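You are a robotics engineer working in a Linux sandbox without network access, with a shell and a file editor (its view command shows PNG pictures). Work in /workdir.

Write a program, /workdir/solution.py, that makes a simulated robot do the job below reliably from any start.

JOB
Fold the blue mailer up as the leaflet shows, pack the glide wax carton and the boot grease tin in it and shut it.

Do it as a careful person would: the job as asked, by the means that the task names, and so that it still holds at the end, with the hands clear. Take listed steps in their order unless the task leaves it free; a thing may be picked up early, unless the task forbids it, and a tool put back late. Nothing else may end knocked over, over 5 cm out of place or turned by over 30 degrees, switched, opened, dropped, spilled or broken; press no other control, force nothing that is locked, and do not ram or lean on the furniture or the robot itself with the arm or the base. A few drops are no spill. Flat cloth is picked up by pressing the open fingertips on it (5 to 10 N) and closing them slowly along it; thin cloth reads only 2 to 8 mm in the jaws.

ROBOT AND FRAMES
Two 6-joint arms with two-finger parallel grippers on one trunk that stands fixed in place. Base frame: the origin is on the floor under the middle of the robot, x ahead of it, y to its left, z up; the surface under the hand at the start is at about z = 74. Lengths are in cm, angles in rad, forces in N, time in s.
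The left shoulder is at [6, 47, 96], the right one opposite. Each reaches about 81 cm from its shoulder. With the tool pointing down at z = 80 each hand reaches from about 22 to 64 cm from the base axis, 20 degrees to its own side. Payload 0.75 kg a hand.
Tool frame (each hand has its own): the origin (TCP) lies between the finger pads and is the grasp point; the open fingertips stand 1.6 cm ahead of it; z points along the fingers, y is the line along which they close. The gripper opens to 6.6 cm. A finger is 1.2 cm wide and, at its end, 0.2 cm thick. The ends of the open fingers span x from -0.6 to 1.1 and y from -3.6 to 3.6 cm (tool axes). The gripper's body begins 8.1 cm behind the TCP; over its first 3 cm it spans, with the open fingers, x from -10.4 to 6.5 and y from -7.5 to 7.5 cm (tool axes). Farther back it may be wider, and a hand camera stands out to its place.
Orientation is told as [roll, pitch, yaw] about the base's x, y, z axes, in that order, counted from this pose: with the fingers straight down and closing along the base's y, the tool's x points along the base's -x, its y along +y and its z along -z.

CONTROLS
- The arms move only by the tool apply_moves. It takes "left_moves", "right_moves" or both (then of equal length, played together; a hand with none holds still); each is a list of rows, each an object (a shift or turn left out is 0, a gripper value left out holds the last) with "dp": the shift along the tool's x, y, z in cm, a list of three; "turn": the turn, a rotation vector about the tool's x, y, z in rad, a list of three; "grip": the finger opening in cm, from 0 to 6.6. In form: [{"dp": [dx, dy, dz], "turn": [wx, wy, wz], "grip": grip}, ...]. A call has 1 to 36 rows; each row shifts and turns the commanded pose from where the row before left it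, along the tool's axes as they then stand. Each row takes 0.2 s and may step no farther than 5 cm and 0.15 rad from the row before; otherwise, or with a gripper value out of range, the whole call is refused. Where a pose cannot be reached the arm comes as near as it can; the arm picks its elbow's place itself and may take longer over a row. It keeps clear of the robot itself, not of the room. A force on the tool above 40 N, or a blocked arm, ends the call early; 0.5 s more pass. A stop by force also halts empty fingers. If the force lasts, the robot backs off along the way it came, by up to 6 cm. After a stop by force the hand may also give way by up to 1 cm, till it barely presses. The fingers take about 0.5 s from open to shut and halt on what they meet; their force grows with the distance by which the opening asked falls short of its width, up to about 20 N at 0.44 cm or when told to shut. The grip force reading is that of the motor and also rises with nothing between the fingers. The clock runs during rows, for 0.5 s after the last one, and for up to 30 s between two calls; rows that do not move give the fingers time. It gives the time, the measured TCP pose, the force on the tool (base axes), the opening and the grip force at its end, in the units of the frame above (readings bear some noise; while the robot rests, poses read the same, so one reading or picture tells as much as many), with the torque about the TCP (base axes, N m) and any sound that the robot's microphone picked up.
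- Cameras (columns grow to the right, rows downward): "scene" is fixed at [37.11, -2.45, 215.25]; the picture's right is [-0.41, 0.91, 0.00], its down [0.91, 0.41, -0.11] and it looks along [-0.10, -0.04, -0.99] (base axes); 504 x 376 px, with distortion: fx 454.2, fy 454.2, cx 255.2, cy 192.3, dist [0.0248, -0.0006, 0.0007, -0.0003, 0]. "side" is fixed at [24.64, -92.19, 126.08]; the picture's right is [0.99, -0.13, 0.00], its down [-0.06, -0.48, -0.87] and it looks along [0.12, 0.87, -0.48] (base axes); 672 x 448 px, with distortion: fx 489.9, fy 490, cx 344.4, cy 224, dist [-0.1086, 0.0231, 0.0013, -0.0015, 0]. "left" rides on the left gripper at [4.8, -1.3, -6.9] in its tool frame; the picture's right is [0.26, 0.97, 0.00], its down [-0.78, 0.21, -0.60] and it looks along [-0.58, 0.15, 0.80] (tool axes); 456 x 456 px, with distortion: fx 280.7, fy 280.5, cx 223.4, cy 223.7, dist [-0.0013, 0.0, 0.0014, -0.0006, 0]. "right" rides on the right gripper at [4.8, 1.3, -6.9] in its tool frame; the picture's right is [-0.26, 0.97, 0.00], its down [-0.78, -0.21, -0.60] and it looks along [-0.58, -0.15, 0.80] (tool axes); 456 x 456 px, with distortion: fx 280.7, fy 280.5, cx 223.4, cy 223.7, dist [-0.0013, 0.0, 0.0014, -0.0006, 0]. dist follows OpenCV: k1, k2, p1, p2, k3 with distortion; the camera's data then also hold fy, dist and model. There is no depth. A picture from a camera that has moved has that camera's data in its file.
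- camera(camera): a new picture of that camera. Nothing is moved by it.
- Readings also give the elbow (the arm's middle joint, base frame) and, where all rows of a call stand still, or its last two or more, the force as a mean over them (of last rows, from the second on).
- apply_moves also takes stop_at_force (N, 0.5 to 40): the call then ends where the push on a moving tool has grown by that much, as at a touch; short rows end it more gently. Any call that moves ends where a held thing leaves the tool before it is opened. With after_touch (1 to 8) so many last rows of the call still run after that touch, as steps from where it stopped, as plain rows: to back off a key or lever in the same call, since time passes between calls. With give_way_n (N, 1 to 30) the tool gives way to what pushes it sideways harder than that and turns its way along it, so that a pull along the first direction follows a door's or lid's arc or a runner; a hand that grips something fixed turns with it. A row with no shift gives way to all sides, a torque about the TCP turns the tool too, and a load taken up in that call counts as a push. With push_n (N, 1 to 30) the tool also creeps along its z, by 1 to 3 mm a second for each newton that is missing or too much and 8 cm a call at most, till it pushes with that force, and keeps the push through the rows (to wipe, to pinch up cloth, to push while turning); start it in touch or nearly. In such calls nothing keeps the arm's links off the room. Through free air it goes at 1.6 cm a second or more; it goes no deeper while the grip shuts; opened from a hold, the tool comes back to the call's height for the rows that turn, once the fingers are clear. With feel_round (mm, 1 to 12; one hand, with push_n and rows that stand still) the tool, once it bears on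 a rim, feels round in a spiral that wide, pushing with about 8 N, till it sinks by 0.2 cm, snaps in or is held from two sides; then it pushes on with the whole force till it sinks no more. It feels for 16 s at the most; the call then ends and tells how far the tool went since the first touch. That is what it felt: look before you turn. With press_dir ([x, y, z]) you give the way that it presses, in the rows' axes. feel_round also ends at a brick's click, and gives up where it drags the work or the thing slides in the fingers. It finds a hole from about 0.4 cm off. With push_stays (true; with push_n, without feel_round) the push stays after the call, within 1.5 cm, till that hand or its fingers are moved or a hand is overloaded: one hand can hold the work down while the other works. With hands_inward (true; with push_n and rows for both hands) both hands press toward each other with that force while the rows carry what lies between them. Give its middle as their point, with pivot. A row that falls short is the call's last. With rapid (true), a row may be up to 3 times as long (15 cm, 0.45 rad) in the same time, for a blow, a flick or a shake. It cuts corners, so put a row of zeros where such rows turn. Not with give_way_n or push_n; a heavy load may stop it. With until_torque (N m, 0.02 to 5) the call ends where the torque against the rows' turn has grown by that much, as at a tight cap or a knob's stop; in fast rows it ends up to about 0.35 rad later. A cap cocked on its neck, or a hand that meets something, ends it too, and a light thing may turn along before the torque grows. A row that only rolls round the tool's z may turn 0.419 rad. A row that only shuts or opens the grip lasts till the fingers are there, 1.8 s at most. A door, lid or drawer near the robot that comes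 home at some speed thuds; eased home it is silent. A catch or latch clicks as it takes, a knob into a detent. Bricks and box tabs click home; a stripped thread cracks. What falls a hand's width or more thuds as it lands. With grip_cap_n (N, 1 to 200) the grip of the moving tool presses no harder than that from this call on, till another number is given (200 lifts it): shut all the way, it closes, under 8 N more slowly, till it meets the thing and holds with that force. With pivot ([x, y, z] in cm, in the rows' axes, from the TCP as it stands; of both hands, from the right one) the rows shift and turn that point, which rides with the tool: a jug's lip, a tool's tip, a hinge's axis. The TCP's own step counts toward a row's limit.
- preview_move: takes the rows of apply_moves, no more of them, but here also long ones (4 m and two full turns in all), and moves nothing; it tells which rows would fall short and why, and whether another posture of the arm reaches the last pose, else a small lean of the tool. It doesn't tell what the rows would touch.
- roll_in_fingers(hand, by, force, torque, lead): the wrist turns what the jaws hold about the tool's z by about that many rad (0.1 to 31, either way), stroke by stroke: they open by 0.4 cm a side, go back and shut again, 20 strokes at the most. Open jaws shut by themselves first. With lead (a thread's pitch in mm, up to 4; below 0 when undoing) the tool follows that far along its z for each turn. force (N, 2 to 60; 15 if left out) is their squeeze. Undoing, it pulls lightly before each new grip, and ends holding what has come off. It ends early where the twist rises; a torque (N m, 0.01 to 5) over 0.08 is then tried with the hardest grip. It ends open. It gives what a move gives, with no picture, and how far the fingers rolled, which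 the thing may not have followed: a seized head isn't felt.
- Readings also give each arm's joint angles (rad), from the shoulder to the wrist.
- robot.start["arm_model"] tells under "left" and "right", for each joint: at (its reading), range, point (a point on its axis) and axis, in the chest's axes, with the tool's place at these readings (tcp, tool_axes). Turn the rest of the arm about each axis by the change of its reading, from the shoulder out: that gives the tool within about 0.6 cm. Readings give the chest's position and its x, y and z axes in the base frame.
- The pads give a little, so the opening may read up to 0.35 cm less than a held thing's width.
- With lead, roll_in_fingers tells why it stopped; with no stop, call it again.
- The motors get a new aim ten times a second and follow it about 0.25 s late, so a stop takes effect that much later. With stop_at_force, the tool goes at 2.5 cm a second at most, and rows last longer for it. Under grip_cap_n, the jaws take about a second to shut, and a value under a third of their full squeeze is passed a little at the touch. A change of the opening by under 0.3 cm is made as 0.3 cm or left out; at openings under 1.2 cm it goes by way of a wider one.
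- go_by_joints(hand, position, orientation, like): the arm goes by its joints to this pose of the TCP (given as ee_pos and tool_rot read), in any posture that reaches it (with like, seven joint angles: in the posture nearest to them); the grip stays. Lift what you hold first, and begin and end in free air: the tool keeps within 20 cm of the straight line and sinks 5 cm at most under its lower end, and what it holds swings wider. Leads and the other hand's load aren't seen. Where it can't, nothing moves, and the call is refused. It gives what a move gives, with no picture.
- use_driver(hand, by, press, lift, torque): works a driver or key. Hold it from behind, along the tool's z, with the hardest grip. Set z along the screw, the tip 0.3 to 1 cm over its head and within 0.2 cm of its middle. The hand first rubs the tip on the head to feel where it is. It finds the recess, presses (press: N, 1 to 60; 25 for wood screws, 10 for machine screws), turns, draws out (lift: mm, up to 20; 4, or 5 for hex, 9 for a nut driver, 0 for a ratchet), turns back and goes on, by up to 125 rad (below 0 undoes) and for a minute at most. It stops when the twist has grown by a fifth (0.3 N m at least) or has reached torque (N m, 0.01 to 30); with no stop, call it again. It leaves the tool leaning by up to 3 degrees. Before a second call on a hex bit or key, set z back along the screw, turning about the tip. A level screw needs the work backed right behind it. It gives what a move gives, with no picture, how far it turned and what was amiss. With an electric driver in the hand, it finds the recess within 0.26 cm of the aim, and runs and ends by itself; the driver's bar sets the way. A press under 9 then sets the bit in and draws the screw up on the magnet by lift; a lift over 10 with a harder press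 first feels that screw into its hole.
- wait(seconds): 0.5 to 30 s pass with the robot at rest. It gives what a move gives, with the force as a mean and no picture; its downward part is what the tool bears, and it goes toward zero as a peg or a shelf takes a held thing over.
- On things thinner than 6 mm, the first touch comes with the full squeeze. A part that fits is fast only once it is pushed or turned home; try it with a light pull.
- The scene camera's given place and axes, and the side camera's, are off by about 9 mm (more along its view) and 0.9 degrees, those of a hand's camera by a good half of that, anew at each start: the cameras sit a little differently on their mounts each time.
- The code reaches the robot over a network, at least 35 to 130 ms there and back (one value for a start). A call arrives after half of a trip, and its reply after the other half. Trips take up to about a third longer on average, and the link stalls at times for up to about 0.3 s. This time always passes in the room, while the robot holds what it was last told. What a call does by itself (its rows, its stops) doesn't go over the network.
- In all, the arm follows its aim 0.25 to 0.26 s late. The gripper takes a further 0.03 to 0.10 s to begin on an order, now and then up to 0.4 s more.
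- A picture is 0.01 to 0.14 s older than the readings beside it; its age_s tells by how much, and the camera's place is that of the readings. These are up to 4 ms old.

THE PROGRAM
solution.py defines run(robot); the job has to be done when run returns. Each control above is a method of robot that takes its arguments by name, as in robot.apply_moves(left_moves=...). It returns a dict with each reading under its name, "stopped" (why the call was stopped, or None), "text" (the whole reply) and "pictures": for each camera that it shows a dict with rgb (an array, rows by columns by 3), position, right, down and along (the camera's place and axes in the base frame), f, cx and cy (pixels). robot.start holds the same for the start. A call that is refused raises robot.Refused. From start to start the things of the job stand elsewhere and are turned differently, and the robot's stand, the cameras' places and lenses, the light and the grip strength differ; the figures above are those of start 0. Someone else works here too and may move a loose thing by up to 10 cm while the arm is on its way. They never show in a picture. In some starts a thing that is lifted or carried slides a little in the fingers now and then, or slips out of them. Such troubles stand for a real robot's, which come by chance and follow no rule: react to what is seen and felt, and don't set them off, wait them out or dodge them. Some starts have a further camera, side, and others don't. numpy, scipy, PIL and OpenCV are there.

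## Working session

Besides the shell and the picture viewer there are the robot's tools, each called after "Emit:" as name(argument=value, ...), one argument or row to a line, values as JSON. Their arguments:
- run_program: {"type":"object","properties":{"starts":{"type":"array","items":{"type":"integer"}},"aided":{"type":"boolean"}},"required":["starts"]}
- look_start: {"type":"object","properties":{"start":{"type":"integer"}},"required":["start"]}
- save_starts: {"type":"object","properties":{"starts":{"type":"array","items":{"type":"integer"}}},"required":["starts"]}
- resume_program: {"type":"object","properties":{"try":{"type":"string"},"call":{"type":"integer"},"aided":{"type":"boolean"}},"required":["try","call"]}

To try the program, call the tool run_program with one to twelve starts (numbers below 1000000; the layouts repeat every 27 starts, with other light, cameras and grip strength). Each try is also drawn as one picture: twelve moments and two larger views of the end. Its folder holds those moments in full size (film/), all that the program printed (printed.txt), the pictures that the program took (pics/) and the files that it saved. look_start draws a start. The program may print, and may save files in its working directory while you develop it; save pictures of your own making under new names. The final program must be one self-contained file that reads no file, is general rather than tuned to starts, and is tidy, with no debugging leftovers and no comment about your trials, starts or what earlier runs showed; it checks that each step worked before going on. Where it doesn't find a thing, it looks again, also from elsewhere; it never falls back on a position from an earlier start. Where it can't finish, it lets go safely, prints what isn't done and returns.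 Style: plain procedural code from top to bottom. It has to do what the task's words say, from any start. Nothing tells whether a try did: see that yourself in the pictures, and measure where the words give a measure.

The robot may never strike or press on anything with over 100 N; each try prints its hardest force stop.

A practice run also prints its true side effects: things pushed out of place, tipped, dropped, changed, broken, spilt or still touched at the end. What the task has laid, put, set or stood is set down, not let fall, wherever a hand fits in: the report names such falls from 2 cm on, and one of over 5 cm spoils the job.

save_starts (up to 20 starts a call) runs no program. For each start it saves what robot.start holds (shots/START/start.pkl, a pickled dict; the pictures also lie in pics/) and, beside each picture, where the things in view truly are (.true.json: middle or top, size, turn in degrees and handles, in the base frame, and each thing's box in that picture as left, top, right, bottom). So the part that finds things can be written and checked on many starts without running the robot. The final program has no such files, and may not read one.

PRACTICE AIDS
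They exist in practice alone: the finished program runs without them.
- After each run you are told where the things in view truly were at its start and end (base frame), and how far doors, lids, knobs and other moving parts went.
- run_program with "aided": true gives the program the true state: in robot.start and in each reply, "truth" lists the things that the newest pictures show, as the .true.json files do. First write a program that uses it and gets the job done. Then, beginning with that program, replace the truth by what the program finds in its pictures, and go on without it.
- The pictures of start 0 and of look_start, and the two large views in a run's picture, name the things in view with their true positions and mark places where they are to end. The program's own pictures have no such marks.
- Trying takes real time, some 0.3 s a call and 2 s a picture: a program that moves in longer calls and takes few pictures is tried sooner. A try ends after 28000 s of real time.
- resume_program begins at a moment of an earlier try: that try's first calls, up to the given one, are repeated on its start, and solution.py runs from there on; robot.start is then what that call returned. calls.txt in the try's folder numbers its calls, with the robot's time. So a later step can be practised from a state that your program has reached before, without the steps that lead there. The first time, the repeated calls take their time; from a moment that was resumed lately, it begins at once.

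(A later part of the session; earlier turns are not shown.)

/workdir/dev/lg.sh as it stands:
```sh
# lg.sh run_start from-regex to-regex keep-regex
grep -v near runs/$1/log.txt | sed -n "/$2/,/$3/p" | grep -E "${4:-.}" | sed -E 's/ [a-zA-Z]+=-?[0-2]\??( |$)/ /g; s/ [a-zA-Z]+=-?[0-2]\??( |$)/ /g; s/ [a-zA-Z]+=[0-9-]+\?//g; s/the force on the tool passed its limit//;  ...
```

View /workdir/v/a.png

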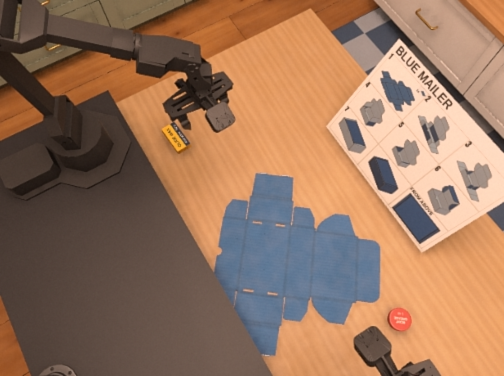

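```bash
cd /workdir && for k in 105 89; do W=190 dev/lg.sh 060_start$k "== lock_sides" "SAVED right" | sed -E 's/ (l[a-z]{2}|B|rbe|rfe)=[0-9]+//g' | sed -n '/upright/,$p'; done; for d in runs/060_* runs/059_*; do echo -n "${d#runs/} "; sed -n '/== lock_sides/,/SAVED right/p' $d/log.txt | grep -E " (face|close|in) " | grep -oE "(riw|rwt)=[0-9]+" | tr '\n' ' ' | sed 's/riw=/| /g; s/rwt=//g'; sed -n '/SAVED right/,/SAVED lock_sides/p' $d/log.txt | grep -E " (face|close|in) " | grep -oE "(liw|lwt)=[0-9]+" | tr '\n' ' ' | sed 's/liw=/| /g; s/lwt=//g; s/^/   L /'; echo; done; W=200 dev/lg.sh 060_start89 "^52[0-9] " "^54[5-9] " | cut -c1-130
```

```text
420 upright [-1.7,-10.37,10.09] e [0.2,0.1,0.1] F [-6,-6,4] 6.56 M[35,0.1],-2 riw=3 row=85 rwt=4 
421 face [-1.88,-5.28,6.09] e [0.4,0.3,0.2] F [-5,-8,4] 6.56 M[34.7,0.3],-4 riw=11 row=90 rwt=89 
422 swung [-1.8,-5.16,6.13] e [0.4,0.4,0.3] F [-3,-8,5] 6.56 M[34.7,0.3],-4 F=85 riw=9 row=88 rwt=93 
423 nudged [-2.55,-4.95,5.91] e [-0.3,0.7,0.2] F [-7,-7,3] 3.8 M[34.9,0.2],-3 F=91 riw=9 row=88 rwt=98 
424 nudged [-2.53,-5.04,5.52] e [-0.3,0.8,0.4] F [0,3,6] 3.84 M[34.9,0.2],-3 F=91 riw=13 row=88 rwt=98 
426 face [-2.27,-5.22,5.59] e [-0,0.7,0.5] F [-4,-4,5] 6.44 M[34.9,0.2],-3 F=91 riw=10 row=88 rwt=98 
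428 close [-1.19,-9.34,1.63] e [0,0.1,0.3] F [-6,-8,4] 3.4 M[35.2,0.4],-3 F=87 riw=52 row=89 rwt=98 
431 low [-1.08,-9.46,1.12] e [0.3,-0.1,0.1] F [-6,-11,5] 3.16 M[35.2,0.3],-4 F=87 riw=61 row=89 rwt=98 
433 in [-1.33,-9.38,1.08] e [0,0,0.1] F [-5,-9,3] 0.88 M[35.1,0.3],-4 F=88 riw=98 row=90 rwt=82 
444 firm [-1.26,-8.66,1.68] e [-0,-0.1,0.1] F [3,4,-0] 0.84 M[35.3,0.6],-4 F=88 riw=96 row=90 rwt=84 
444 SAVED right t 838
372 upright [-1.84,-10.61,10] e [0,-0.2,0] F [-5,-7,3] 6.6 M[34.3,0.7],-3,t1 riw=3 row=84 rwt=4 
373 face [-1.94,-5.63,6.03] e [0.3,-0.1,0.1] F [-5,-9,3] 6.6 M[34.3,0.7],-3 riw=11 row=90 rwt=93 
374 swung [-1.86,-5.58,6.05] e [0.3,-0,0.2] F [-5,-9,4] 6.6 M[34.3,0.7],-3 F=85 riw=10 row=88 rwt=96 
375 nudged [-2.52,-5.53,5.82] e [-0.3,0.1,0.1] F [-7,-10,4] 3.8 M[34.3,0.7],-3 F=86 riw=12 row=89 rwt=98 
376 nudged [-2.49,-5.54,5.43] e [-0.3,0.3,0.4] F [-2,4,8] 3.8 M[34.4,0.6],-2 F=86 riw=16 row=89 rwt=98 
378 face [-2.22,-5.72,5.48] e [0,0.1,0.4] F [-4,-2,4] 6.58 M[34.5,0.5],-2 F=86 riw=13 row=88 rwt=98 
379 close [-1.08,-9.71,1.47] e [0.1,-0.2,0.1] F [-7,-10,5] 3.42 M[34.6,0.8],-2 F=86 riw=53 row=89 rwt=98 
384 low [-1.06,-9.61,1.2] e [0.4,-0.2,0.3] F [-4,-10,6] 3.35 M[34.7,0.9],-2 F=86 riw=60 row=89 rwt=98 
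386 in [-1.21,-9.24,1.19] e [0.3,0.1,0.3] F [3,-1,8] 0.82 M[34.6,1.1],-3 F=86 riw=110 row=90 rwt=70 
390 cap11 [-1.13,-8.81,1.38] e [0.1,0,0.2] F [-3,-6,0] 0.85 M[34.7,1.2],-3 F=86 riw=109 row=90 rwt=71 
391 press16 [-1.33,-9.01,1.3] e [0.7,1.2,1.5] F [9,14,3] 0.85 M[34.5,1],-3 F=86 riw=109 row=90 rwt=71 
392   note None ['heard: click,click']
392 press23 [-1.46,-9.09,0.61] e [0.9,1.6,1.6] F [7,12,12] 0.9 M[34.4,0.9],-3 F=86 riw=100 row=90 rwt=81 
403 firm [-1,-8.75,1.77] e [0.4,-0.2,0.2] F [-1,-4,1] 0.85 M[34.8,1.2],-2 F=87 riw=99 row=90 rwt=82 
403 SAVED right t 802
060_start100 | 39 66 | 40 78 | 77 77 | 111 69 | 110 70 | 110 70 | 104 76 | 104 76 | 101 79 | 101 79 | 100 80    L | 11 89 | 12 98 | 51 99 | 98 82 
060_start105 | 11 89 | 10 98 | 52 98 | 98 82    L | 11 90 | 13 99 | 52 99 | 101 79 
060_start56 | 11 90 | 16 98 | 51 99 | 100 80    L | 11 91 | 13 99 | 53 99 | 110 69 
060_start71 | 11 90 | 11 98 | 51 99 | 98 82    L | 11 90 | 13 100 | 53 99 | 99 81 
060_start77 | 11 92 | 16 98 | 54 98 | 98 82    L | 11 92 | 15 100 | 54 98 | 100 80 
060_start80 | 11 92 | 15 98 | 54 98 | 99 81    L | 11 89 | 14 99 | 52 99 | 110 69 
060_start81 | 11 94 | 18 96 | 54 98 | 99 81    L | 11 92 | 14 99 | 52 99 | 108 72 
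060_start82 | 39 67 | 37 82 | 61 92 | 110 71    L | 11 90 | 12 98 | 51 99 | 99 81 
060_start85 
060_start87 | 12 90 | 15 98 | 52 99 | 98 82    L | 11 92 | 14 99 | 54 98 | 105 75 
060_start89 | 11 93 | 13 98 | 53 98 | 110 70    L | 11 90 | 12 98 | 52 99 | 107 73 
060_start99 
059_start56 
059_start60 | 41 66 | 35 83 | 60 90 | 109 70    L | 11 96 | 14 99 | 54 99 | 99 82 
059_start63 | 42 65 | 38 81 | 64 90 | 110 69    L | 11 89 | 13 99 | 52 99 | 108 72 
059_start68 | 36 70 | 33 84 | 60 93 | 108 72    L | 11 91 | 12 99 | 51 99 | 109 69 
059_start69 | 38 66 | 35 82 | 60 92 | 104 76    L | 11 91 | 13 99 | 53 99 | 110 69 
059_start71 | 38 68 | 35 83 | 61 91 | 110 69    L | 11 93 | 14 99 | 53 99 | 99 81 
059_start74 | 36 69 | 34 83 | 60 92 | 109 71    L | 11 87 | 11 99 | 52 99 | 99 81 
059_start75 | 40 66 | 34 84 | 59 91 | 111 69    L | 11 92 | 21 92 | 53 99 | 99 82 
059_start76 | 27 76 | 21 92 | 55 97 | 106 74    L | 11 92 | 14 99 | 53 99 | 107 73 
059_start77 | 49 55 | 88 39 | 107 35 | 115 43 
059_start79 | 41 65 | 38 80 | 61 91 | 109 71    L | 11 92 | 15 99 | 53 98 | 99 82 
059_start80 
521 see r [44,-30.3] 13 [43.9,-29.7,74.9]
530 picked [8.6,-30.02,0.7] e [-0,0.2,0.1] F [5,3,-1] 5.05 M[33.1,-0.5],4 B=90 lbe=90 liw=98 low=90 lwt=82 rbe=90 rfe=90 riw=96 ro
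537 down [0.75,-2.97,1.01] e [0.2,-0.1,0.3] F [-1,-2,8] 5.05 M[33.1,-0.5],4 B=90 F=89 lbe=90 lfe=90 liw=98 low=90 rbe=90 rfe=90 ri
538   STOP stopped in row 1 (right hand):  at 40 N 
545 obs r M33.4,-0.8,4 ag=381/22 d=0,-0.1,0.1  | F=90 B=90 lfe=90 lbe=90 low=90 lwt=81 liw=98 rfe=90 rbe=90 row=90 rwt=81 riw=98
```

```bash
cd /workdir && wc -l src/*.py && cat src/a_base.py src/b_cal.py
```

```text
  238 src/a_base.py
  193 src/b_cal.py
   48 src/c_box.py
  148 src/d_see.py
  211 src/e_moves.py
   70 src/e_survey.py
  282 src/e_things.py
  361 src/f_steps.py
  112 src/g_lid.py
  105 src/h_run.py
 1768 total
import re

import numpy as np
import cv2
from scipy.ndimage import map_coordinates
from scipy.spatial.transform import Rotation

# ---------------------------------------------------------------- geometry

HANDS = ('left', 'right')
SIDE = {'left': 1, 'right': -1}
OTHER = {'left': 'right', 'right': 'left'}
JOINTS = [0, 1, 3, 4, 5, 6]
DOWN = np.diag([-1.0, 1.0, -1.0])
EX, EY, EZ = np.eye(3)
TABLE = 74.0
OPEN = 6.6

S = {}      # the robot, its last reading and all that has been found out
ARM = {}    # for each hand: its model, its calibration and its command


class Trouble(Exception):
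    """A step of the job could not be done."""


def unit(v):
    v = np.asarray(v, float)
    return v / np.linalg.norm(v)


def turn(v):
    """The rotation matrix of a rotation vector."""
    return cv2.Rodrigues(np.asarray(v, float))[0]


def turn_of(R):
    return Rotation.from_matrix(R).as_rotvec()


def about(axis, degrees):
    return turn(np.asarray(axis, float) * np.radians(degrees))


def from_rpy(rpy):
    return Rotation.from_euler('xyz', rpy).as_matrix() @ DOWN


def aim(z, y):
    """Tool axes with the fingers along z, closing as nearly along y as may be."""
    z = unit(z)
    y = unit(np.asarray(y, float) - z * np.dot(y, z))
    return np.stack([np.cross(y, z), y, z], 1)


# ---------------------------------------------------------------- the arms

# Calibration: joint offsets, the foot's shift and turn, the camera's shift and
# turn on its mount, and joint errors that vary over a turn. These are their spreads.
CAL_SPREAD = np.r_[[0.05] * 6, [0.3] * 3, [0.008] * 3, [0.7] * 3, [0.008] * 3, [0.008] * 12]


def set_up(robot):
    S.update(robot=robot, now=robot.start, clicks=0, place=np.array([32.0, 0, 0]), angles=dict(FLAT), fixed=set())
    for h in HANDS:
        m = robot.start['arm_model'][h]
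        chest = np.array([0, 0, round(robot.start['chest position'][2])])
        u, _, vt = np.linalg.svd(np.array(m['tool_axes']).T)
        p, R = read_pose(h)
        pic = robot.start['pictures'][h]
        u2, _, vt2 = np.linalg.svd(R.T @ np.array([pic['right'], pic['down'], pic['along']]).T)
        ARM[h] = dict(at=np.array(m['at'])[JOINTS], point=np.array(m['point'])[JOINTS] + chest,
                      axis=np.array([unit(m['axis'][j]) for j in JOINTS]), range=np.array(m['range'])[JOINTS],
                      tcp=np.array(m['tcp']) + chest, axes=u @ vt,
                      cam_at=R.T @ (np.array(pic['position']) - p), cam_axes=u2 @ vt2,
                      cal=np.zeros(len(CAL_SPREAD)), sag=np.zeros(6), grip=OPEN)
        take_over(h)


def take_reply(reply):
    S['now'] = reply
    S['clicks'] += reply['text'].count('click')


def read_pose(h):
    return np.array(S['now'][h + '_ee_pos'], float), from_rpy(S['now'][h + '_tool_rot'])


def joints(h):
    return np.array(S['now'][h + '_joint angles'], float)[JOINTS]


def take_over(h):
    """Begin anew from where the arm stands: its command is its measured pose."""
    ARM[h].update(sent=read_pose(h), goal=joints(h), way=np.zeros(6), trim=np.zeros(6), adrift=False)


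def chain(h, q):
    """Tool place, tool axes, and each joint's point and axis, by the robot's own model."""
    a = ARM[h]
    R, t, points, axes = np.eye(3), np.zeros(3), [], []
    for j in range(6):
        points.append(R @ a['point'][j] + t)
        axes.append(R @ a['axis'][j])
        R = R @ turn(a['axis'][j] * (q[j] - a['at'][j]))
        t = points[-1] - R @ a['point'][j]
    return R @ a['tcp'] + t, R @ a['axes'], np.array(points), np.array(axes)


def true_chain(h, q, cal=None):
    """The same with the calibration applied."""
    k = ARM[h]['cal'] if cal is None else cal
    p, R, points, axes = chain(h, q + k[:6] + k[18:24] * np.sin(q) + k[24:30] * np.cos(q))
    B, foot = turn(k[9:12]), ARM[h]['point'][0]
    return B @ (p - foot) + foot + k[6:9], B @ R, (points - foot) @ B.T + foot + k[6:9], axes @ B.T


def pose(h):
    """Where the tool truly is."""
    return true_chain(h, joints(h))[:2]


def goal_pose(h):
    """Where the tool was last sent."""
    return true_chain(h, ARM[h]['goal'])[:2]


def solve_arm(h, p, R, q):
    """Joint angles near q that put the tool at p, R, and by how many cm they miss (a wrong roll counts little)."""
    low, high = (ARM[h]['range'] + [0.06, -0.06]).T
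    for _ in range(60):
        at, A, points, axes = true_chain(h, q)
        miss = np.r_[p - at, 20 * turn_of(R @ A.T)]
        if np.abs(miss).max() < 0.004:
            break
        J = np.vstack([np.cross(axes, at - points).T, 20 * axes.T])
        step = np.linalg.solve(J.T @ J + 0.3 * np.eye(6), J.T @ miss)
        q = np.clip(q + step * min(1, 0.3 / np.abs(step).max()), low, high)
    return q, np.abs(np.r_[miss[:3], miss[3:] @ R * [1, 1, 0.25]]).max()


def joint_path(h, stops, step):
    """Joint angles and openings, row by row, along straight lines through (place, axes, opening) stops."""
    q, grip = ARM[h]['goal'], ARM[h]['grip']
    p0, R0 = goal_pose(h)
    path = []
    for p1, R1, grip1 in stops:
        w = turn_of(R1 @ R0.T)
        n = max(1, int(np.ceil(max(np.linalg.norm(p1 - p0) / step, np.linalg.norm(w) / min(0.1, 0.04 + 0.03 * step)))))
        grip = grip if grip1 is None else grip1
        for i in range(1, n + 1):
            q, miss = solve_arm(h, p0 + (p1 - p0) * i / n, turn(w * i / n) @ R0, q)
            if miss > 1.0:
                raise Trouble('the %s hand cannot reach %s' % (h, np.round(p1, 1)))
            path.append((q, grip))
        p0, R0 = p1, R1
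    return path


def rows_for(h, path):
    """Rows that lead the soft joints along a path, making up for their sag and friction."""
    a, rows = ARM[h], []
    for q, grip in path:
        a['way'] = np.clip(a['way'] + (q - a['goal']) / 0.002, -1, 1)
        a['goal'], a['grip'] = q, grip
        p, R = chain(h, q)[:2]
        reach = np.linalg.norm((p - 11 * R[:, 2] - a['point'][0])[:2])
        sag = np.array([0, 0.38 * reach - 11, 2.5, 1, 0, 0]) / 1000 + a['sag']
        rub = np.array([2, 0.3 * reach, 7.5, 3, 4, 4]) / 1000
        p1, R1 = chain(h, q + a['way'] * rub - sag + a['trim'])[:2]
        p0, R0 = a['sent']
        w = turn_of(R0.T @ R1)
        n = max(1, int(np.ceil(max(np.linalg.norm(p1 - p0) / 4.9, np.linalg.norm(w) / 0.148))))
        for i in range(n):
            R = R0 @ turn(w * i / n)
            rows.append({'dp': (R.T @ (p1 - p0) / n).tolist(), 'turn': (w / n).tolist(), 'grip': float(grip)})
        a['sent'] = p1, R1
    return rows


def fall_short(h, sent, rows, cm, rad):
    """Note about where a hand's command stands after rows, the last of which it missed by so many cm and rad."""
    p, R = sent
    for row in rows:
        dp, w = np.array(row['dp']), np.array(row['turn'])
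        p, R = p + R @ dp, R @ turn(w)
    ARM[h].update(sent=(p - cm * R @ unit(dp + 1e-9), R @ turn(-rad * unit(w + 1e-9))), goal=joints(h))
    ARM[h]['adrift'] |= cm + rad > 0


def find_command(h):
    """In free air, after rows that fell short: tell from where the tool stands where its command has got to."""
    a = ARM[h]
    (p0, R0), (p1, R1), (p, R) = chain(h, a['goal'] + a['trim'])[:2], read_pose(h), a['sent']
    a.update(sent=(p + p1 - p0, R1 @ R0.T @ R), adrift=False)


def play(paths, rest=0, **options):
    """Run joint paths of one or both hands. False if they ended early, for more than card sliding off a finger."""
    sent = {h: ARM[h]['sent'] for h in paths}
    rows = {h: rows_for(h, path) for h, path in paths.items()}
    n = max(len(r) for r in rows.values()) + rest
    for r in rows.values():
        r += [{'dp': [0, 0, 0], 'turn': [0, 0, 0]}] * (n - len(r))
    for i in range(0, n, 36):
        take_reply(S['robot'].apply_moves(**{h + '_moves': r[i:i + 36] for h, r in rows.items()}, **options))
        why = S['now']['stopped'] or ''
        short = re.search(r'(\w+) hand out of reach.*?row (\d+).*?short by ([\d.]+) cm and ([\d.]+) rad', S['now']['text'])
        if short and not why:
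            for h in paths:
                fall_short(h, sent[h], rows[h][:i + int(short[2])], *(float(short[k]) * (short[1] == h) for k in (3, 4)))
            return False
        if why or 'out of reach' in S['now']['text']:
            whole = {h: paths.get(h, [(ARM[h]['goal'], ARM[h]['grip'])]) for h in HANDS}
            for h in HANDS:
                take_over(h)
            if 'left the tool' not in why:
                return False
            done = i + int(re.search(r'row (\d+)', why + ' row 36').group(1))
            return play({h: path[min(done, len(path) - 1):] for h, path in whole.items()}, rest, **options)
    return True


def settle(h, within=0.12, tries=4):
    """In free air: nudge the command until the tool stands at its goal."""
    a = ARM[h]
    for _ in range(tries):
        if np.linalg.norm(pose(h)[0] - goal_pose(h)[0]) < within:
            break
        short = a['goal'] - joints(h)
        for j in np.where(np.abs(short) * [55, 55, 35, 15, 20, 5] > within * 0.6)[0]:
            if short[j] * a['way'][j] > 0.5 * abs(short[j]):
                a['trim'][j] += short[j] * 0.8
            else:
                a['way'][j] = np.sign(short[j])
                a['trim'][j] = 0
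        play({h: [(a['goal'], a['grip'])]})
    return np.linalg.norm(pose(h)[0] - goal_pose(h)[0])
# ---------------------------------------------------------------- cameras

def ramp(x, zero, one):
    return np.clip((x - zero) / (one - zero), 0, 1)


def colours(rgb):
    """A picture's brightness and hues, balanced by the table's wood, and where it shows blue card and wood."""
    rgb = rgb.astype(np.float32)
    r, g, b = np.log(cv2.GaussianBlur(rgb, (0, 0), 0.6) + 6).transpose(2, 0, 1)
    bright, blue, green = (r + g + b) / 3, b - r, g - (r + b) / 2
    table = (bright > 4.4) & (np.abs(blue + 0.42) < 0.27) & (np.abs(green - 0.06) < 0.1)
    if table.sum() > 500:
        blue, green = blue - np.median(blue[table]) - 0.44, green - np.median(green[table]) + 0.06
    return dict(rgb=rgb, bright=bright, blue=blue, green=green, card=ramp(blue, 0.22, 0.42),
                wood=ramp(blue, -0.14, -0.28) * ramp(bright, 3.5, 3.9))


def view_of(pic, place, axes):
    """A camera: its picture, lens, place and axes (right, down, along as columns)."""
    return dict(colours(pic['rgb']), f=np.array([pic['f'], pic.get('fy', pic['f'])]),
                centre=np.array([pic['cx'], pic['cy']]), dist=np.array(pic.get('dist', np.zeros(5)), float),
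                at=np.array(place, float), axes=np.array(axes, float))


def hand_camera(h, q, cal=None):
    k = ARM[h]['cal'] if cal is None else cal
    p, R = true_chain(h, q, k)[:2]
    return p + R @ (ARM[h]['cam_at'] + k[12:15]), R @ turn(k[15:18]) @ ARM[h]['cam_axes']


def look(name):
    pic = S['robot'].camera(camera=name)['pictures'][name]
    if name in HANDS:
        view = view_of(pic, *hand_camera(name, joints(name)))
    else:
        view = view_of(pic, pic['position'], np.array([pic['right'], pic['down'], pic['along']]).T)
        view = shifted(view, S.get(name, np.zeros(6)))
    view.update(name=name, q={h: joints(h) for h in HANDS}, grip={h: S['now'][h + '_opening'] for h in HANDS})
    return view


def shifted(view, x):
    return dict(view, at=view['at'] + x[:3], axes=turn(x[3:6]) @ view['axes'])


def project(view, points):
    c = (np.asarray(points, float) - view['at']) @ view['axes']
    z = np.maximum(c[..., 2], 1e-3)
    x, y = np.clip(c[..., 0] / z, -1.6, 1.6), np.clip(c[..., 1] / z, -1.6, 1.6)
    k1, k2, p1, p2, _ = view['dist']
    r2 = x * x + y * y
    d = 1 + k1 * r2 + k2 * r2 * r2
    return np.stack([x * d + 2 * p1 * x * y + p2 * (r2 + 2 * x * x),
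                     y * d + p1 * (r2 + 2 * y * y) + 2 * p2 * x * y], -1) * view['f'] + view['centre']


def sample(image, uv, outside=np.nan):
    return map_coordinates(image, [uv[..., 1], uv[..., 0]], order=1, cval=outside)


def normals(view, points, along, outward):
    """Pixels of edge points and the unit vectors that point out of the edge there."""
    uv = project(view, points)
    t = project(view, points + 0.02 * along) - uv
    n = np.stack([t[:, 1], -t[:, 0]], 1) / (np.linalg.norm(t, axis=1)[:, None] + 1e-9)
    return uv, n * np.sign(((project(view, points + 0.02 * outward) - uv) * n).sum(1))[:, None]


def robust_step(residual, x, spread, scale, weight=0.25):
    """One Gauss-Newton step with a prior of zero; gives the new x and the data's information matrix."""
    r = residual(x)
    J = np.stack([(residual(x + e) - r) / 1e-4 for e in np.eye(len(x)) * 1e-4], 1)
    w = weight / (scale ** 2 + r ** 2)
    info = J.T @ (J * w[:, None])
    return x - np.linalg.solve(info + np.diag(spread ** -2.0), J.T @ (w * r) + x / spread ** 2), info


HALF = [(-11.95, 1.0), (-11.95, 9.0), (-11.65, 9.0), (-11.65, 11.9), (-10.3, 14.2), (-6.4, 14.2), (-5.7, 14.2), (-5.7, 15.63), (-5.4, 15.63), (-5.15, 22.45), (5.15, 22.45), (5.4, 15.63), (5.7, 15.63), (5.7, 14.2), (6.4, 14.2), (10.3, 14.2), (11.65, 11.9), (11.65, 9.0), (11.94, 9.0), (12.1, 8.2), (12.6, 9.8), (13.8, 11.2), (15.3, 12.4), (17.0, 13.55), (20.4, 13.55), (22.2, 8.2), (22.9, 8.2), (22.9, 7.7), (26.5, 7.7), (27.9, 7.1), (28.5, 5.7)]


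def flat_outline():
    corners = np.array(HALF + [(u, -v) for u, v in HALF[::-1]])
    points, along = [], []
    for a, b in zip(corners[:-1], corners[1:]):
        length = np.linalg.norm(b - a)
        for s in np.arange(0.3, length - 0.25, 0.35) if length > 0.9 else []:
            points.append([*(a + (b - a) * s / length), 0.3])
            along.append([*((b - a) / length), 0])
    return np.array(points), np.array(along)


def fit_flat(view, place, widths=(20, 20, 12, 8, 5, 3, 3), tilt=0.08):
    """How the camera must be shifted and turned to see the flat blank at place; with its information."""
    points, along = flat_outline()
    Rz = turn([0, 0, place[2]])
    points, along = points @ Rz.T + [place[0], place[1], TABLE], along @ Rz.T
    blue = np.exp(view['bright']) * 2 * np.sinh(view['blue'] / 2)
    x = np.zeros(6)
    for width in widths:
        uv, n = normals(shifted(view, x), points, along, np.cross(EZ, along))
        steps = np.arange(-width - 4, width + 4.1, 0.5)
        line = uv[:, None] + n[:, None] * steps[None, :, None]
        B, G = sample(view['blue'], line), sample(blue, line)
        fall = np.where((B[:, :-16] > 0.35) & (np.minimum(B[:, 16:], B[:, 12:-4]) < -0.12), G[:, 7:-9] - G[:, 9:-7], -1)
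        fall = np.nan_to_num(fall, nan=-1)
        k, good = fall.argmax(1), fall.max(1) > 5
        if good.sum() < 30:
            return x, np.zeros((6, 6)), 9.0, 0
        near = np.take_along_axis(G, k[:, None] + np.arange(1, 15), 1)[good]
        found = steps[k[good] + 1] + 0.5 * (np.clip(near / near[:, :1], 0, 1).sum(1) - 0.5)
        target = uv[good] + n[good] * found[:, None]

        def residual(x):
            return ((project(shifted(view, x), points[good]) - target) * n[good]).sum(1)
        for _ in range(3):
            x, info = robust_step(residual, x, np.r_[[1.0] * 3, [tilt] * 3], max(0.5, width / 6))
    return x, info, np.median(np.abs(residual(x))), int((np.abs(residual(x)) < 1).sum())


def finger_edges():
    """Points, directions and outward directions of the open fingers' edges, in tool axes."""
    out = []
    for s in (1, -1):
        for d in np.linspace(0.2, 3.2, 12):
            out.append([[-0.19 - 0.196 * d, s * 3.3, 1.64 - d], [-0.196, 0, -1], [-1, 0, 0]])
            out.append([[0.85 + 0.222 * d, s * (3.26 + 0.37 * d), 1.64 - d], [0.222, s * 0.37, -1], [1, s * 0.3, 0]])
        for x in np.linspace(-0.03, 0.69, 8):
            out.append([[x, s * 3.3, 1.64], [1, 0, 0], [0, 0, 1]])
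    return np.array(out, float).transpose(1, 0, 2)


def fit_mount(h, views):
    """The hand camera's shift and turn on its mount, from where it sees its own open fingers."""
    light = np.percentile([v['rgb'].sum(-1) for v in views], 70, axis=0).astype(np.float32)
    view = dict(views[0], at=ARM[h]['cam_at'], axes=ARM[h]['cam_axes'])
    points, along, outward = finger_edges()
    across = np.arange(-1.4, 1.41, 0.07)
    grid = np.array(np.meshgrid(across, across, np.arange(-2.7, 2.71, 0.18))).reshape(3, -1).T @ view['axes'].T
    soft = cv2.GaussianBlur(np.clip(light / np.median(light), 0.5, 0.75), (0, 0), 2)
    inner = sample(soft, project(view, (points - 0.12 * outward)[::2] - grid[:, None]), 0.6)
    outer = sample(soft, project(view, (points + 0.12 * outward)[::2] - grid[:, None]), 0.6)
    x = np.r_[grid[(outer - inner).mean(1).argmax()], 0, 0, 0]
    for width in (8, 5, 3, 2):
        uv, n = normals(shifted(view, x), points, along, outward)
        steps = np.arange(-width - 1, width + 1.1, 0.25)
        G = sample(light, uv[:, None] + n[:, None] * steps[None, :, None], 0)
        target = uv + n * steps[cv2.GaussianBlur(G[:, 8:] - G[:, :-8], (9, 1), 1.5).argmax(1) + 4][:, None]
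        for _ in range(3):
            x, info = robust_step(lambda x: ((project(shifted(view, x), points) - target) * n).sum(1),
                                  x, CAL_SPREAD[12:18], max(0.4, width / 5))
    return x, info


def whitener(info, floor):
    """A matrix that scales a 6-vector's error to unit size, given its information and a least spread."""
    cov = np.linalg.inv(info + np.diag([0.1] * 3 + [10.0] * 3)) + np.diag(np.square(floor))
    return np.linalg.cholesky(np.linalg.inv(cov)).T


def calibrate(sights, mounts, place):
    """Fit both arms and the blank's place to the camera poses seen against the blank; gives the place and the hands of the sights that agree."""
    n = len(CAL_SPREAD)
    spread = np.r_[CAL_SPREAD, CAL_SPREAD, 2, 2, 0.1]

    def residual(x):
        out = []
        for h, q, at, axes, scale in sights:
            p, R = hand_camera(h, q, x[HANDS.index(h) * n:][:n])
            Rz = turn([0, 0, place[2] + x[-1]])
            origin = np.array([place[0] + x[-3], place[1] + x[-2], TABLE])
            out.append(scale @ np.r_[Rz.T @ (p - origin) - at, turn_of(Rz.T @ R @ axes.T)])
        for h, (mount, scale) in mounts.items():
            out.append(scale @ (x[HANDS.index(h) * n:][12:18] - mount))
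        return np.concatenate(out)
    x = np.r_[ARM['left']['cal'], ARM['right']['cal'], 0, 0, 0]
    for scale in (30, 10, 4, 3):
        x, _ = robust_step(residual, x, spread, scale, scale ** 2)
    ARM['left']['cal'], ARM['right']['cal'] = x[:n], x[n:2 * n]
    errors = np.linalg.norm(residual(x).reshape(-1, 6), axis=1); log('errors', rr(errors, 0))
    return np.array(place) + x[-3:], [sight[0] for sight, error in zip(sights, errors) if error < 6]


def sight_of(h, view, place):
    """The hand camera's pose in the blank's frame, or None if the blank was not seen well."""
    place = search_place([view], search_place([view], place, FLAT, (8, 0.3), 2), FLAT, (2, 0.1), 1)
    x, info, error, count = fit_flat(view, place)
    if error > 0.6 or count < 70:
        return None
    seen, Rz = shifted(view, x), turn([0, 0, place[2]])
    B = np.kron(np.eye(2), Rz)
    return (h, view['q'][h], Rz.T @ (seen['at'] - [place[0], place[1], TABLE]), Rz.T @ seen['axes'],
            whitener(B.T @ info @ B, [0.05] * 3 + [0.002] * 3))
```

```bash
cd /workdir && cat src/c_box.py src/d_see.py
```

```text
# ---------------------------------------------------------------- the mailer

# The blank's own axes: u toward the lid, v to the left, z up, from the middle of its bottom.
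CARD = 0.3


def panel_table():
    """Each panel's parent, a point on its crease, the way it points when flat, and its flat outline."""
    def both(half):
        return half + [(u, -v) for u, v in half[::-1]]
    table = {'base': (None, (0, 0), (1, 0), both([(-5.65, 9.33), (5.65, 9.33)])),
             'front': ('base', (-5.65, 0), (-1, 0), both([(-11.95, 9), (-5.65, 9)])),
             'back': ('base', (5.65, 0), (1, 0), both([(5.65, 9), (11.94, 9)])),
             'lid': ('back', (11.94, 0), (1, 0), both([(11.94, 8.2), (22.9, 8.2)])),
             'flap': ('lid', (22.9, 0), (1, 0), both([(22.9, 7.7), (26.5, 7.7), (27.9, 7.1), (28.5, 5.7)]))}
    ear = [(6.0, 9), (6.0, 14.2), (10.3, 14.2), (11.65, 11.9), (11.65, 9)]
    wing = [(12.1, 8.2), (12.6, 9.8), (13.8, 11.2), (15.3, 12.4), (17, 13.55), (20.4, 13.55), (22.2, 8.2)]
    for h, s in SIDE.items():
        for name, parent, outline in [('front ear', 'front', [(-u, v) for u, v in ear[::-1]]),
                                      ('back ear', 'back', ear), ('wing', 'lid', wing),
                                      ('outer', 'base', [(-5.7, 9.33), (-5.7, 15.63), (5.7, 15.63), (5.7, 9.33)]),
                                      ('top', h + ' outer', [(-5.7, 15.63), (-5.7, 16.3), (5.7, 16.3), (5.7, 15.63)]),
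                                      ('inner', h + ' top', [(-5.4, 16.3), (-5.15, 22.45), (5.15, 22.45), (5.4, 16.3)])]:
            table[h + ' ' + name] = (parent, (0, s * outline[0][1]), (0, s), [(u, s * v) for u, v in outline][::s])
    return table


PANELS = panel_table()
FLAT = dict.fromkeys([*list(PANELS)[1:], 'rock', 'heel', 'lift'], 0.0)


def panel_poses(angles):
    """For each panel the turn and shift that take its flat place to its folded one."""
    A, c = about(EX, angles['heel']) @ about(EY, angles['rock']), np.array([5.65, 0, CARD / 2])
    poses = {'base': (A, c - A @ c + EZ * angles['lift'])}
    for name, (parent, point, way, _) in list(PANELS.items())[1:]:
        R, t = poses[parent]
        A, c = about([way[1], -way[0], 0], angles[name]), np.array([*point, CARD / 2])
        poses[name] = R @ A, R @ (c - A @ c) + t
    return poses


def on_panel(name, u, v, z, angles):
    """Where a point of the flat blank comes to lie."""
    R, t = panel_poses(angles)[name]
    return R @ [u, v, z] + t


# ---------------------------------------------------------------- seeing the mailer

def panel_edges():
    """Points on the panels' outlines with their panel's number and direction, and each panel's half planes."""
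    number, points, along = [], [], []
    bounds = np.tile([0.0, 0, -1], (len(PANELS), 8, 1))
    for i, (name, panel) in enumerate(PANELS.items()):
        corners = np.array(panel[3], float)
        for j, (a, b) in enumerate(zip(corners, np.roll(corners, -1, 0))):
            way = unit(b - a)
            bounds[i, j] = -way[1], way[0], way[1] * a[0] - way[0] * a[1]
            n = 0 if 'top' in name else int(np.linalg.norm(b - a) / 0.5)
            for k in range(n):
                number.append(i)
                points.append([*(a + (b - a) * (k + 0.5) / n), 0])
                along.append([*way, 0])
    return np.array(number), np.array(points), np.array(along), bounds


EDGE_OF, EDGE_AT, EDGE_ALONG, BOUNDS = panel_edges()


def placed(place, angles):
    """All panels' turns and shifts in the base frame."""
    R, t = map(np.array, zip(*panel_poses(angles).values()))
    Rz = turn([0, 0, place[2]])
    return Rz @ R, t @ Rz.T + [place[0], place[1], TABLE]


def crossings(eye, points, R, t):
    """How far along the ray from the eye to each point (1 is at the point) it meets each panel; inf if not."""
    e = np.einsum('pji,pj->pi', R, eye - t)[:, None]
    d = (points - eye) @ R
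    far = (CARD / 2 - e[..., 2]) / (d[..., 2] + 1e-9)
    hit = e + far[..., None] * d
    inside = (hit[..., :2] @ BOUNDS[..., :2].transpose(0, 2, 1) + BOUNDS[:, None, :, 2]).max(-1) < 0
    return np.where(inside & (far > 0), far, np.inf)


def visible_edges(view, R, t):
    """The edge points that a camera can see: their panels, flat and true places, directions, and which lie against the room."""
    A = R[EDGE_OF]
    facing = ((view['at'] - t[EDGE_OF] - np.einsum('nij,nj->ni', A, EDGE_AT)) * A[:, :, 2]).sum(1)
    flat = EDGE_AT + np.outer(facing > 0, EZ * CARD)
    points = np.einsum('nij,nj->ni', A, flat) + t[EDGE_OF]
    along = np.einsum('nij,nj->ni', A, EDGE_ALONG)
    outward = np.cross(A[:, :, 2], along)
    distance = np.linalg.norm(points - view['at'], axis=1)
    others = np.arange(len(R))[:, None] != EDGE_OF
    middle = points + A[:, :, 2] * (CARD / 2 - flat[:, 2:])
    before = np.where(others, crossings(view['at'], points - 0.35 * outward, R, t), np.inf).min(0)
    beyond = np.where(others, crossings(view['at'], middle + 0.45 * outward, R, t), np.inf)
    level = np.abs((R[beyond.argmin(0), :, 2] * A[:, :, 2]).sum(1)) > 0.95
    gap = (beyond.min(0) - 1) * distance * np.abs(facing) / distance
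    keep = (before > 1) & (np.abs(facing) > 0.1 * distance) & ~(level & (np.abs(gap) < 0.4)) & (gap > -0.6)
    return dict(panel=EDGE_OF[keep], flat=flat[keep], points=points[keep], along=along[keep], outward=outward[keep],
                free=np.isinf(gap[keep]))


def match_edges(view, edges, width):
    """Look for each edge up to width pixels to either side: its pixel, its normal, how well it shows, and how badly."""
    uv, n = normals(view, edges['points'], edges['along'], edges['outward'])
    steps = np.arange(-width - 4, width + 4.1, 0.5)
    line = uv[:, None] + n[:, None] * steps[None, :, None]
    bright, blue, card, wood = (sample(view[key], line, 0) for key in ('bright', 'blue', 'card', 'wood'))
    within, at, ahead, clear = slice(3, -13), slice(6, -10), slice(10, -6), slice(15, -1)
    change = np.abs(bright[:, ahead] - bright[:, at]) + np.maximum(0, blue[:, at] - blue[:, ahead])
    room = np.maximum(wood, ramp(bright, 4.3, 4.6) * (1 - card) * (view['name'] in HANDS))
    past = np.where(edges['free'][:, None], room[:, clear], np.maximum(card, wood)[:, clear])
    strength = change * card[:, within] * past
    peak = np.pad((strength[:, 1:-1] >= strength[:, :-2]) & (strength[:, 1:-1] > strength[:, 2:]), ((0, 0), (1, 1)))
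    good = peak * np.minimum(1, strength / 0.25)
    k = (good * np.exp(-(steps[8:-8] / width) ** 2) + 0.05 * peak * strength).argmax(1)
    rows = np.arange(len(k))
    trio = change[rows[:, None], np.clip(k[:, None] + [-1, 0, 1], 0, change.shape[1] - 1)]
    found = steps[8 + k] + np.clip(0.25 * (trio[:, 2] - trio[:, 0]) / (np.abs(2 * trio[:, 1] - trio[:, 0] - trio[:, 2]) + 1e-3), -0.5, 0.5)
    inner, outer = len(steps) // 2 - 7, len(steps) // 2 + 7
    wrong = wood[:, inner] + card[:, outer] * edges['free'] + 0.4 * card[:, inner] * card[:, outer] * ~edges['free']
    return uv + n * found[:, None], n, good[rows, k], wrong * (1 - good[rows, k])


def agreement(views, place, angles):
    """How many edge points are seen where the model has them, and how many are missed."""
    R, t = placed(place, angles)
    return np.sum([np.sum(match_edges(view, visible_edges(view, R, t), 2)[2:], axis=1) for view in views], axis=0)


def search_place(views, place, angles, span, step):
    """The place on a grid about the given one at which the mailer's outline best parts blue card from wood."""
    R, t = placed([0, 0, 0], angles)
    xs, yaws = np.arange(-span[0], span[0] + 0.01, step), np.arange(-span[1], span[1] + 0.001, step / 18)
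    shifts = np.array([[x, y, 0] for x in xs for y in xs])
    score = -0.3 * (shifts ** 2).sum(1) / span[0] ** 2 - 0.3 * yaws[:, None] ** 2 / span[1] ** 2
    for view in views:
        Rz = turn([0, 0, place[2]])
        edges = visible_edges(dict(at=Rz.T @ (view['at'] - [place[0], place[1], 0])), R, t)
        points, outward = (edges[key][edges['free']][::3] for key in ('points', 'outward'))
        evidence = cv2.GaussianBlur(view['card'] - view['wood'], (0, 0), 3 if view['name'] in HANDS else 1)
        for i, yaw in enumerate(place[2] + yaws):
            for side in (-1, 1):
                at = (points + side * (0.3 + 0.6 * step) * outward) @ turn([0, 0, yaw]).T + [place[0], place[1], 0]
                score[i] -= side * sample(evidence, project(view, at + shifts[:, None]), 0).sum(1)
    i, j = np.unravel_index(score.argmax(), score.shape)
    return place + np.r_[shifts[j, :2], yaws[i]]


def refine(views, place, angles, spreads, widths):
    """Fit the mailer's place and the angles in spreads to the edges in the views."""
    names = list(spreads)

    def model(x):
        return place + x[:3], dict(angles, **{name: angles[name] + d for name, d in zip(names, x[3:])})
    x = np.zeros(3 + len(names))
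    for width in widths:
        matches = []
        for view in views:
            edges = visible_edges(view, *placed(*model(x)))
            target, n, good, _ = match_edges(view, edges, width if view['name'] in HANDS else max(2, width // 2))
            matches.append((view, *(a[good > 0.3] for a in (edges['panel'], edges['flat'], target, n))))

        def residual(x):
            R, t = placed(*model(x))
            return np.concatenate([((project(view, np.einsum('nij,nj->ni', R[i], flat) + t[i]) - target) * n).sum(1)
                                   for view, i, flat, target, n in matches])
        for _ in range(2):
            x, _ = robust_step(residual, x, np.r_[2, 2, 0.15, list(spreads.values())], max(0.8, width / 4), 0.15)
    return model(x)


def fit_mailer(views, place, angles, loose, span):
    """The mailer's place and angles, of which those in loose may be far from what is expected."""
    spreads = {name: 12 if name in loose else 3 if abs(angles[name]) > 5 else 0.7
               for name in list(PANELS)[1:] if name not in S['fixed']}
    tilts = dict(rock=8, heel=8, lift=1.5) if 'rock' in loose else dict(rock=0.7, heel=1.5, lift=0.2)
    angles = dict(angles, **{name: loose.get(name, 0) for name in tilts})
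    if span[0] > 4:
        place = search_place(views, place, angles, span, 2)
    place = search_place(views, place, angles, (3, 0.2), 1)
    coarse = {name: spread for name, spread in spreads.items() if spread > 1}
    place, angles = refine(views, place, angles, {**coarse, **tilts}, (24, 16, 10, 6, 4)[0 if 'rock' in loose else 1:])
    for name in loose:
        if name in PANELS:
            tried = np.arange(-3, 125, 3.0)
            score = [agreement(views, place, dict(angles, **{name: a})) @ [1, -1] - abs(a - loose[name]) / 15 for a in tried]
            angles[name] = tried[np.argmax(score)]
    return refine(views, place, angles, {**spreads, **tilts}, (6, 4, 3, 2))
```

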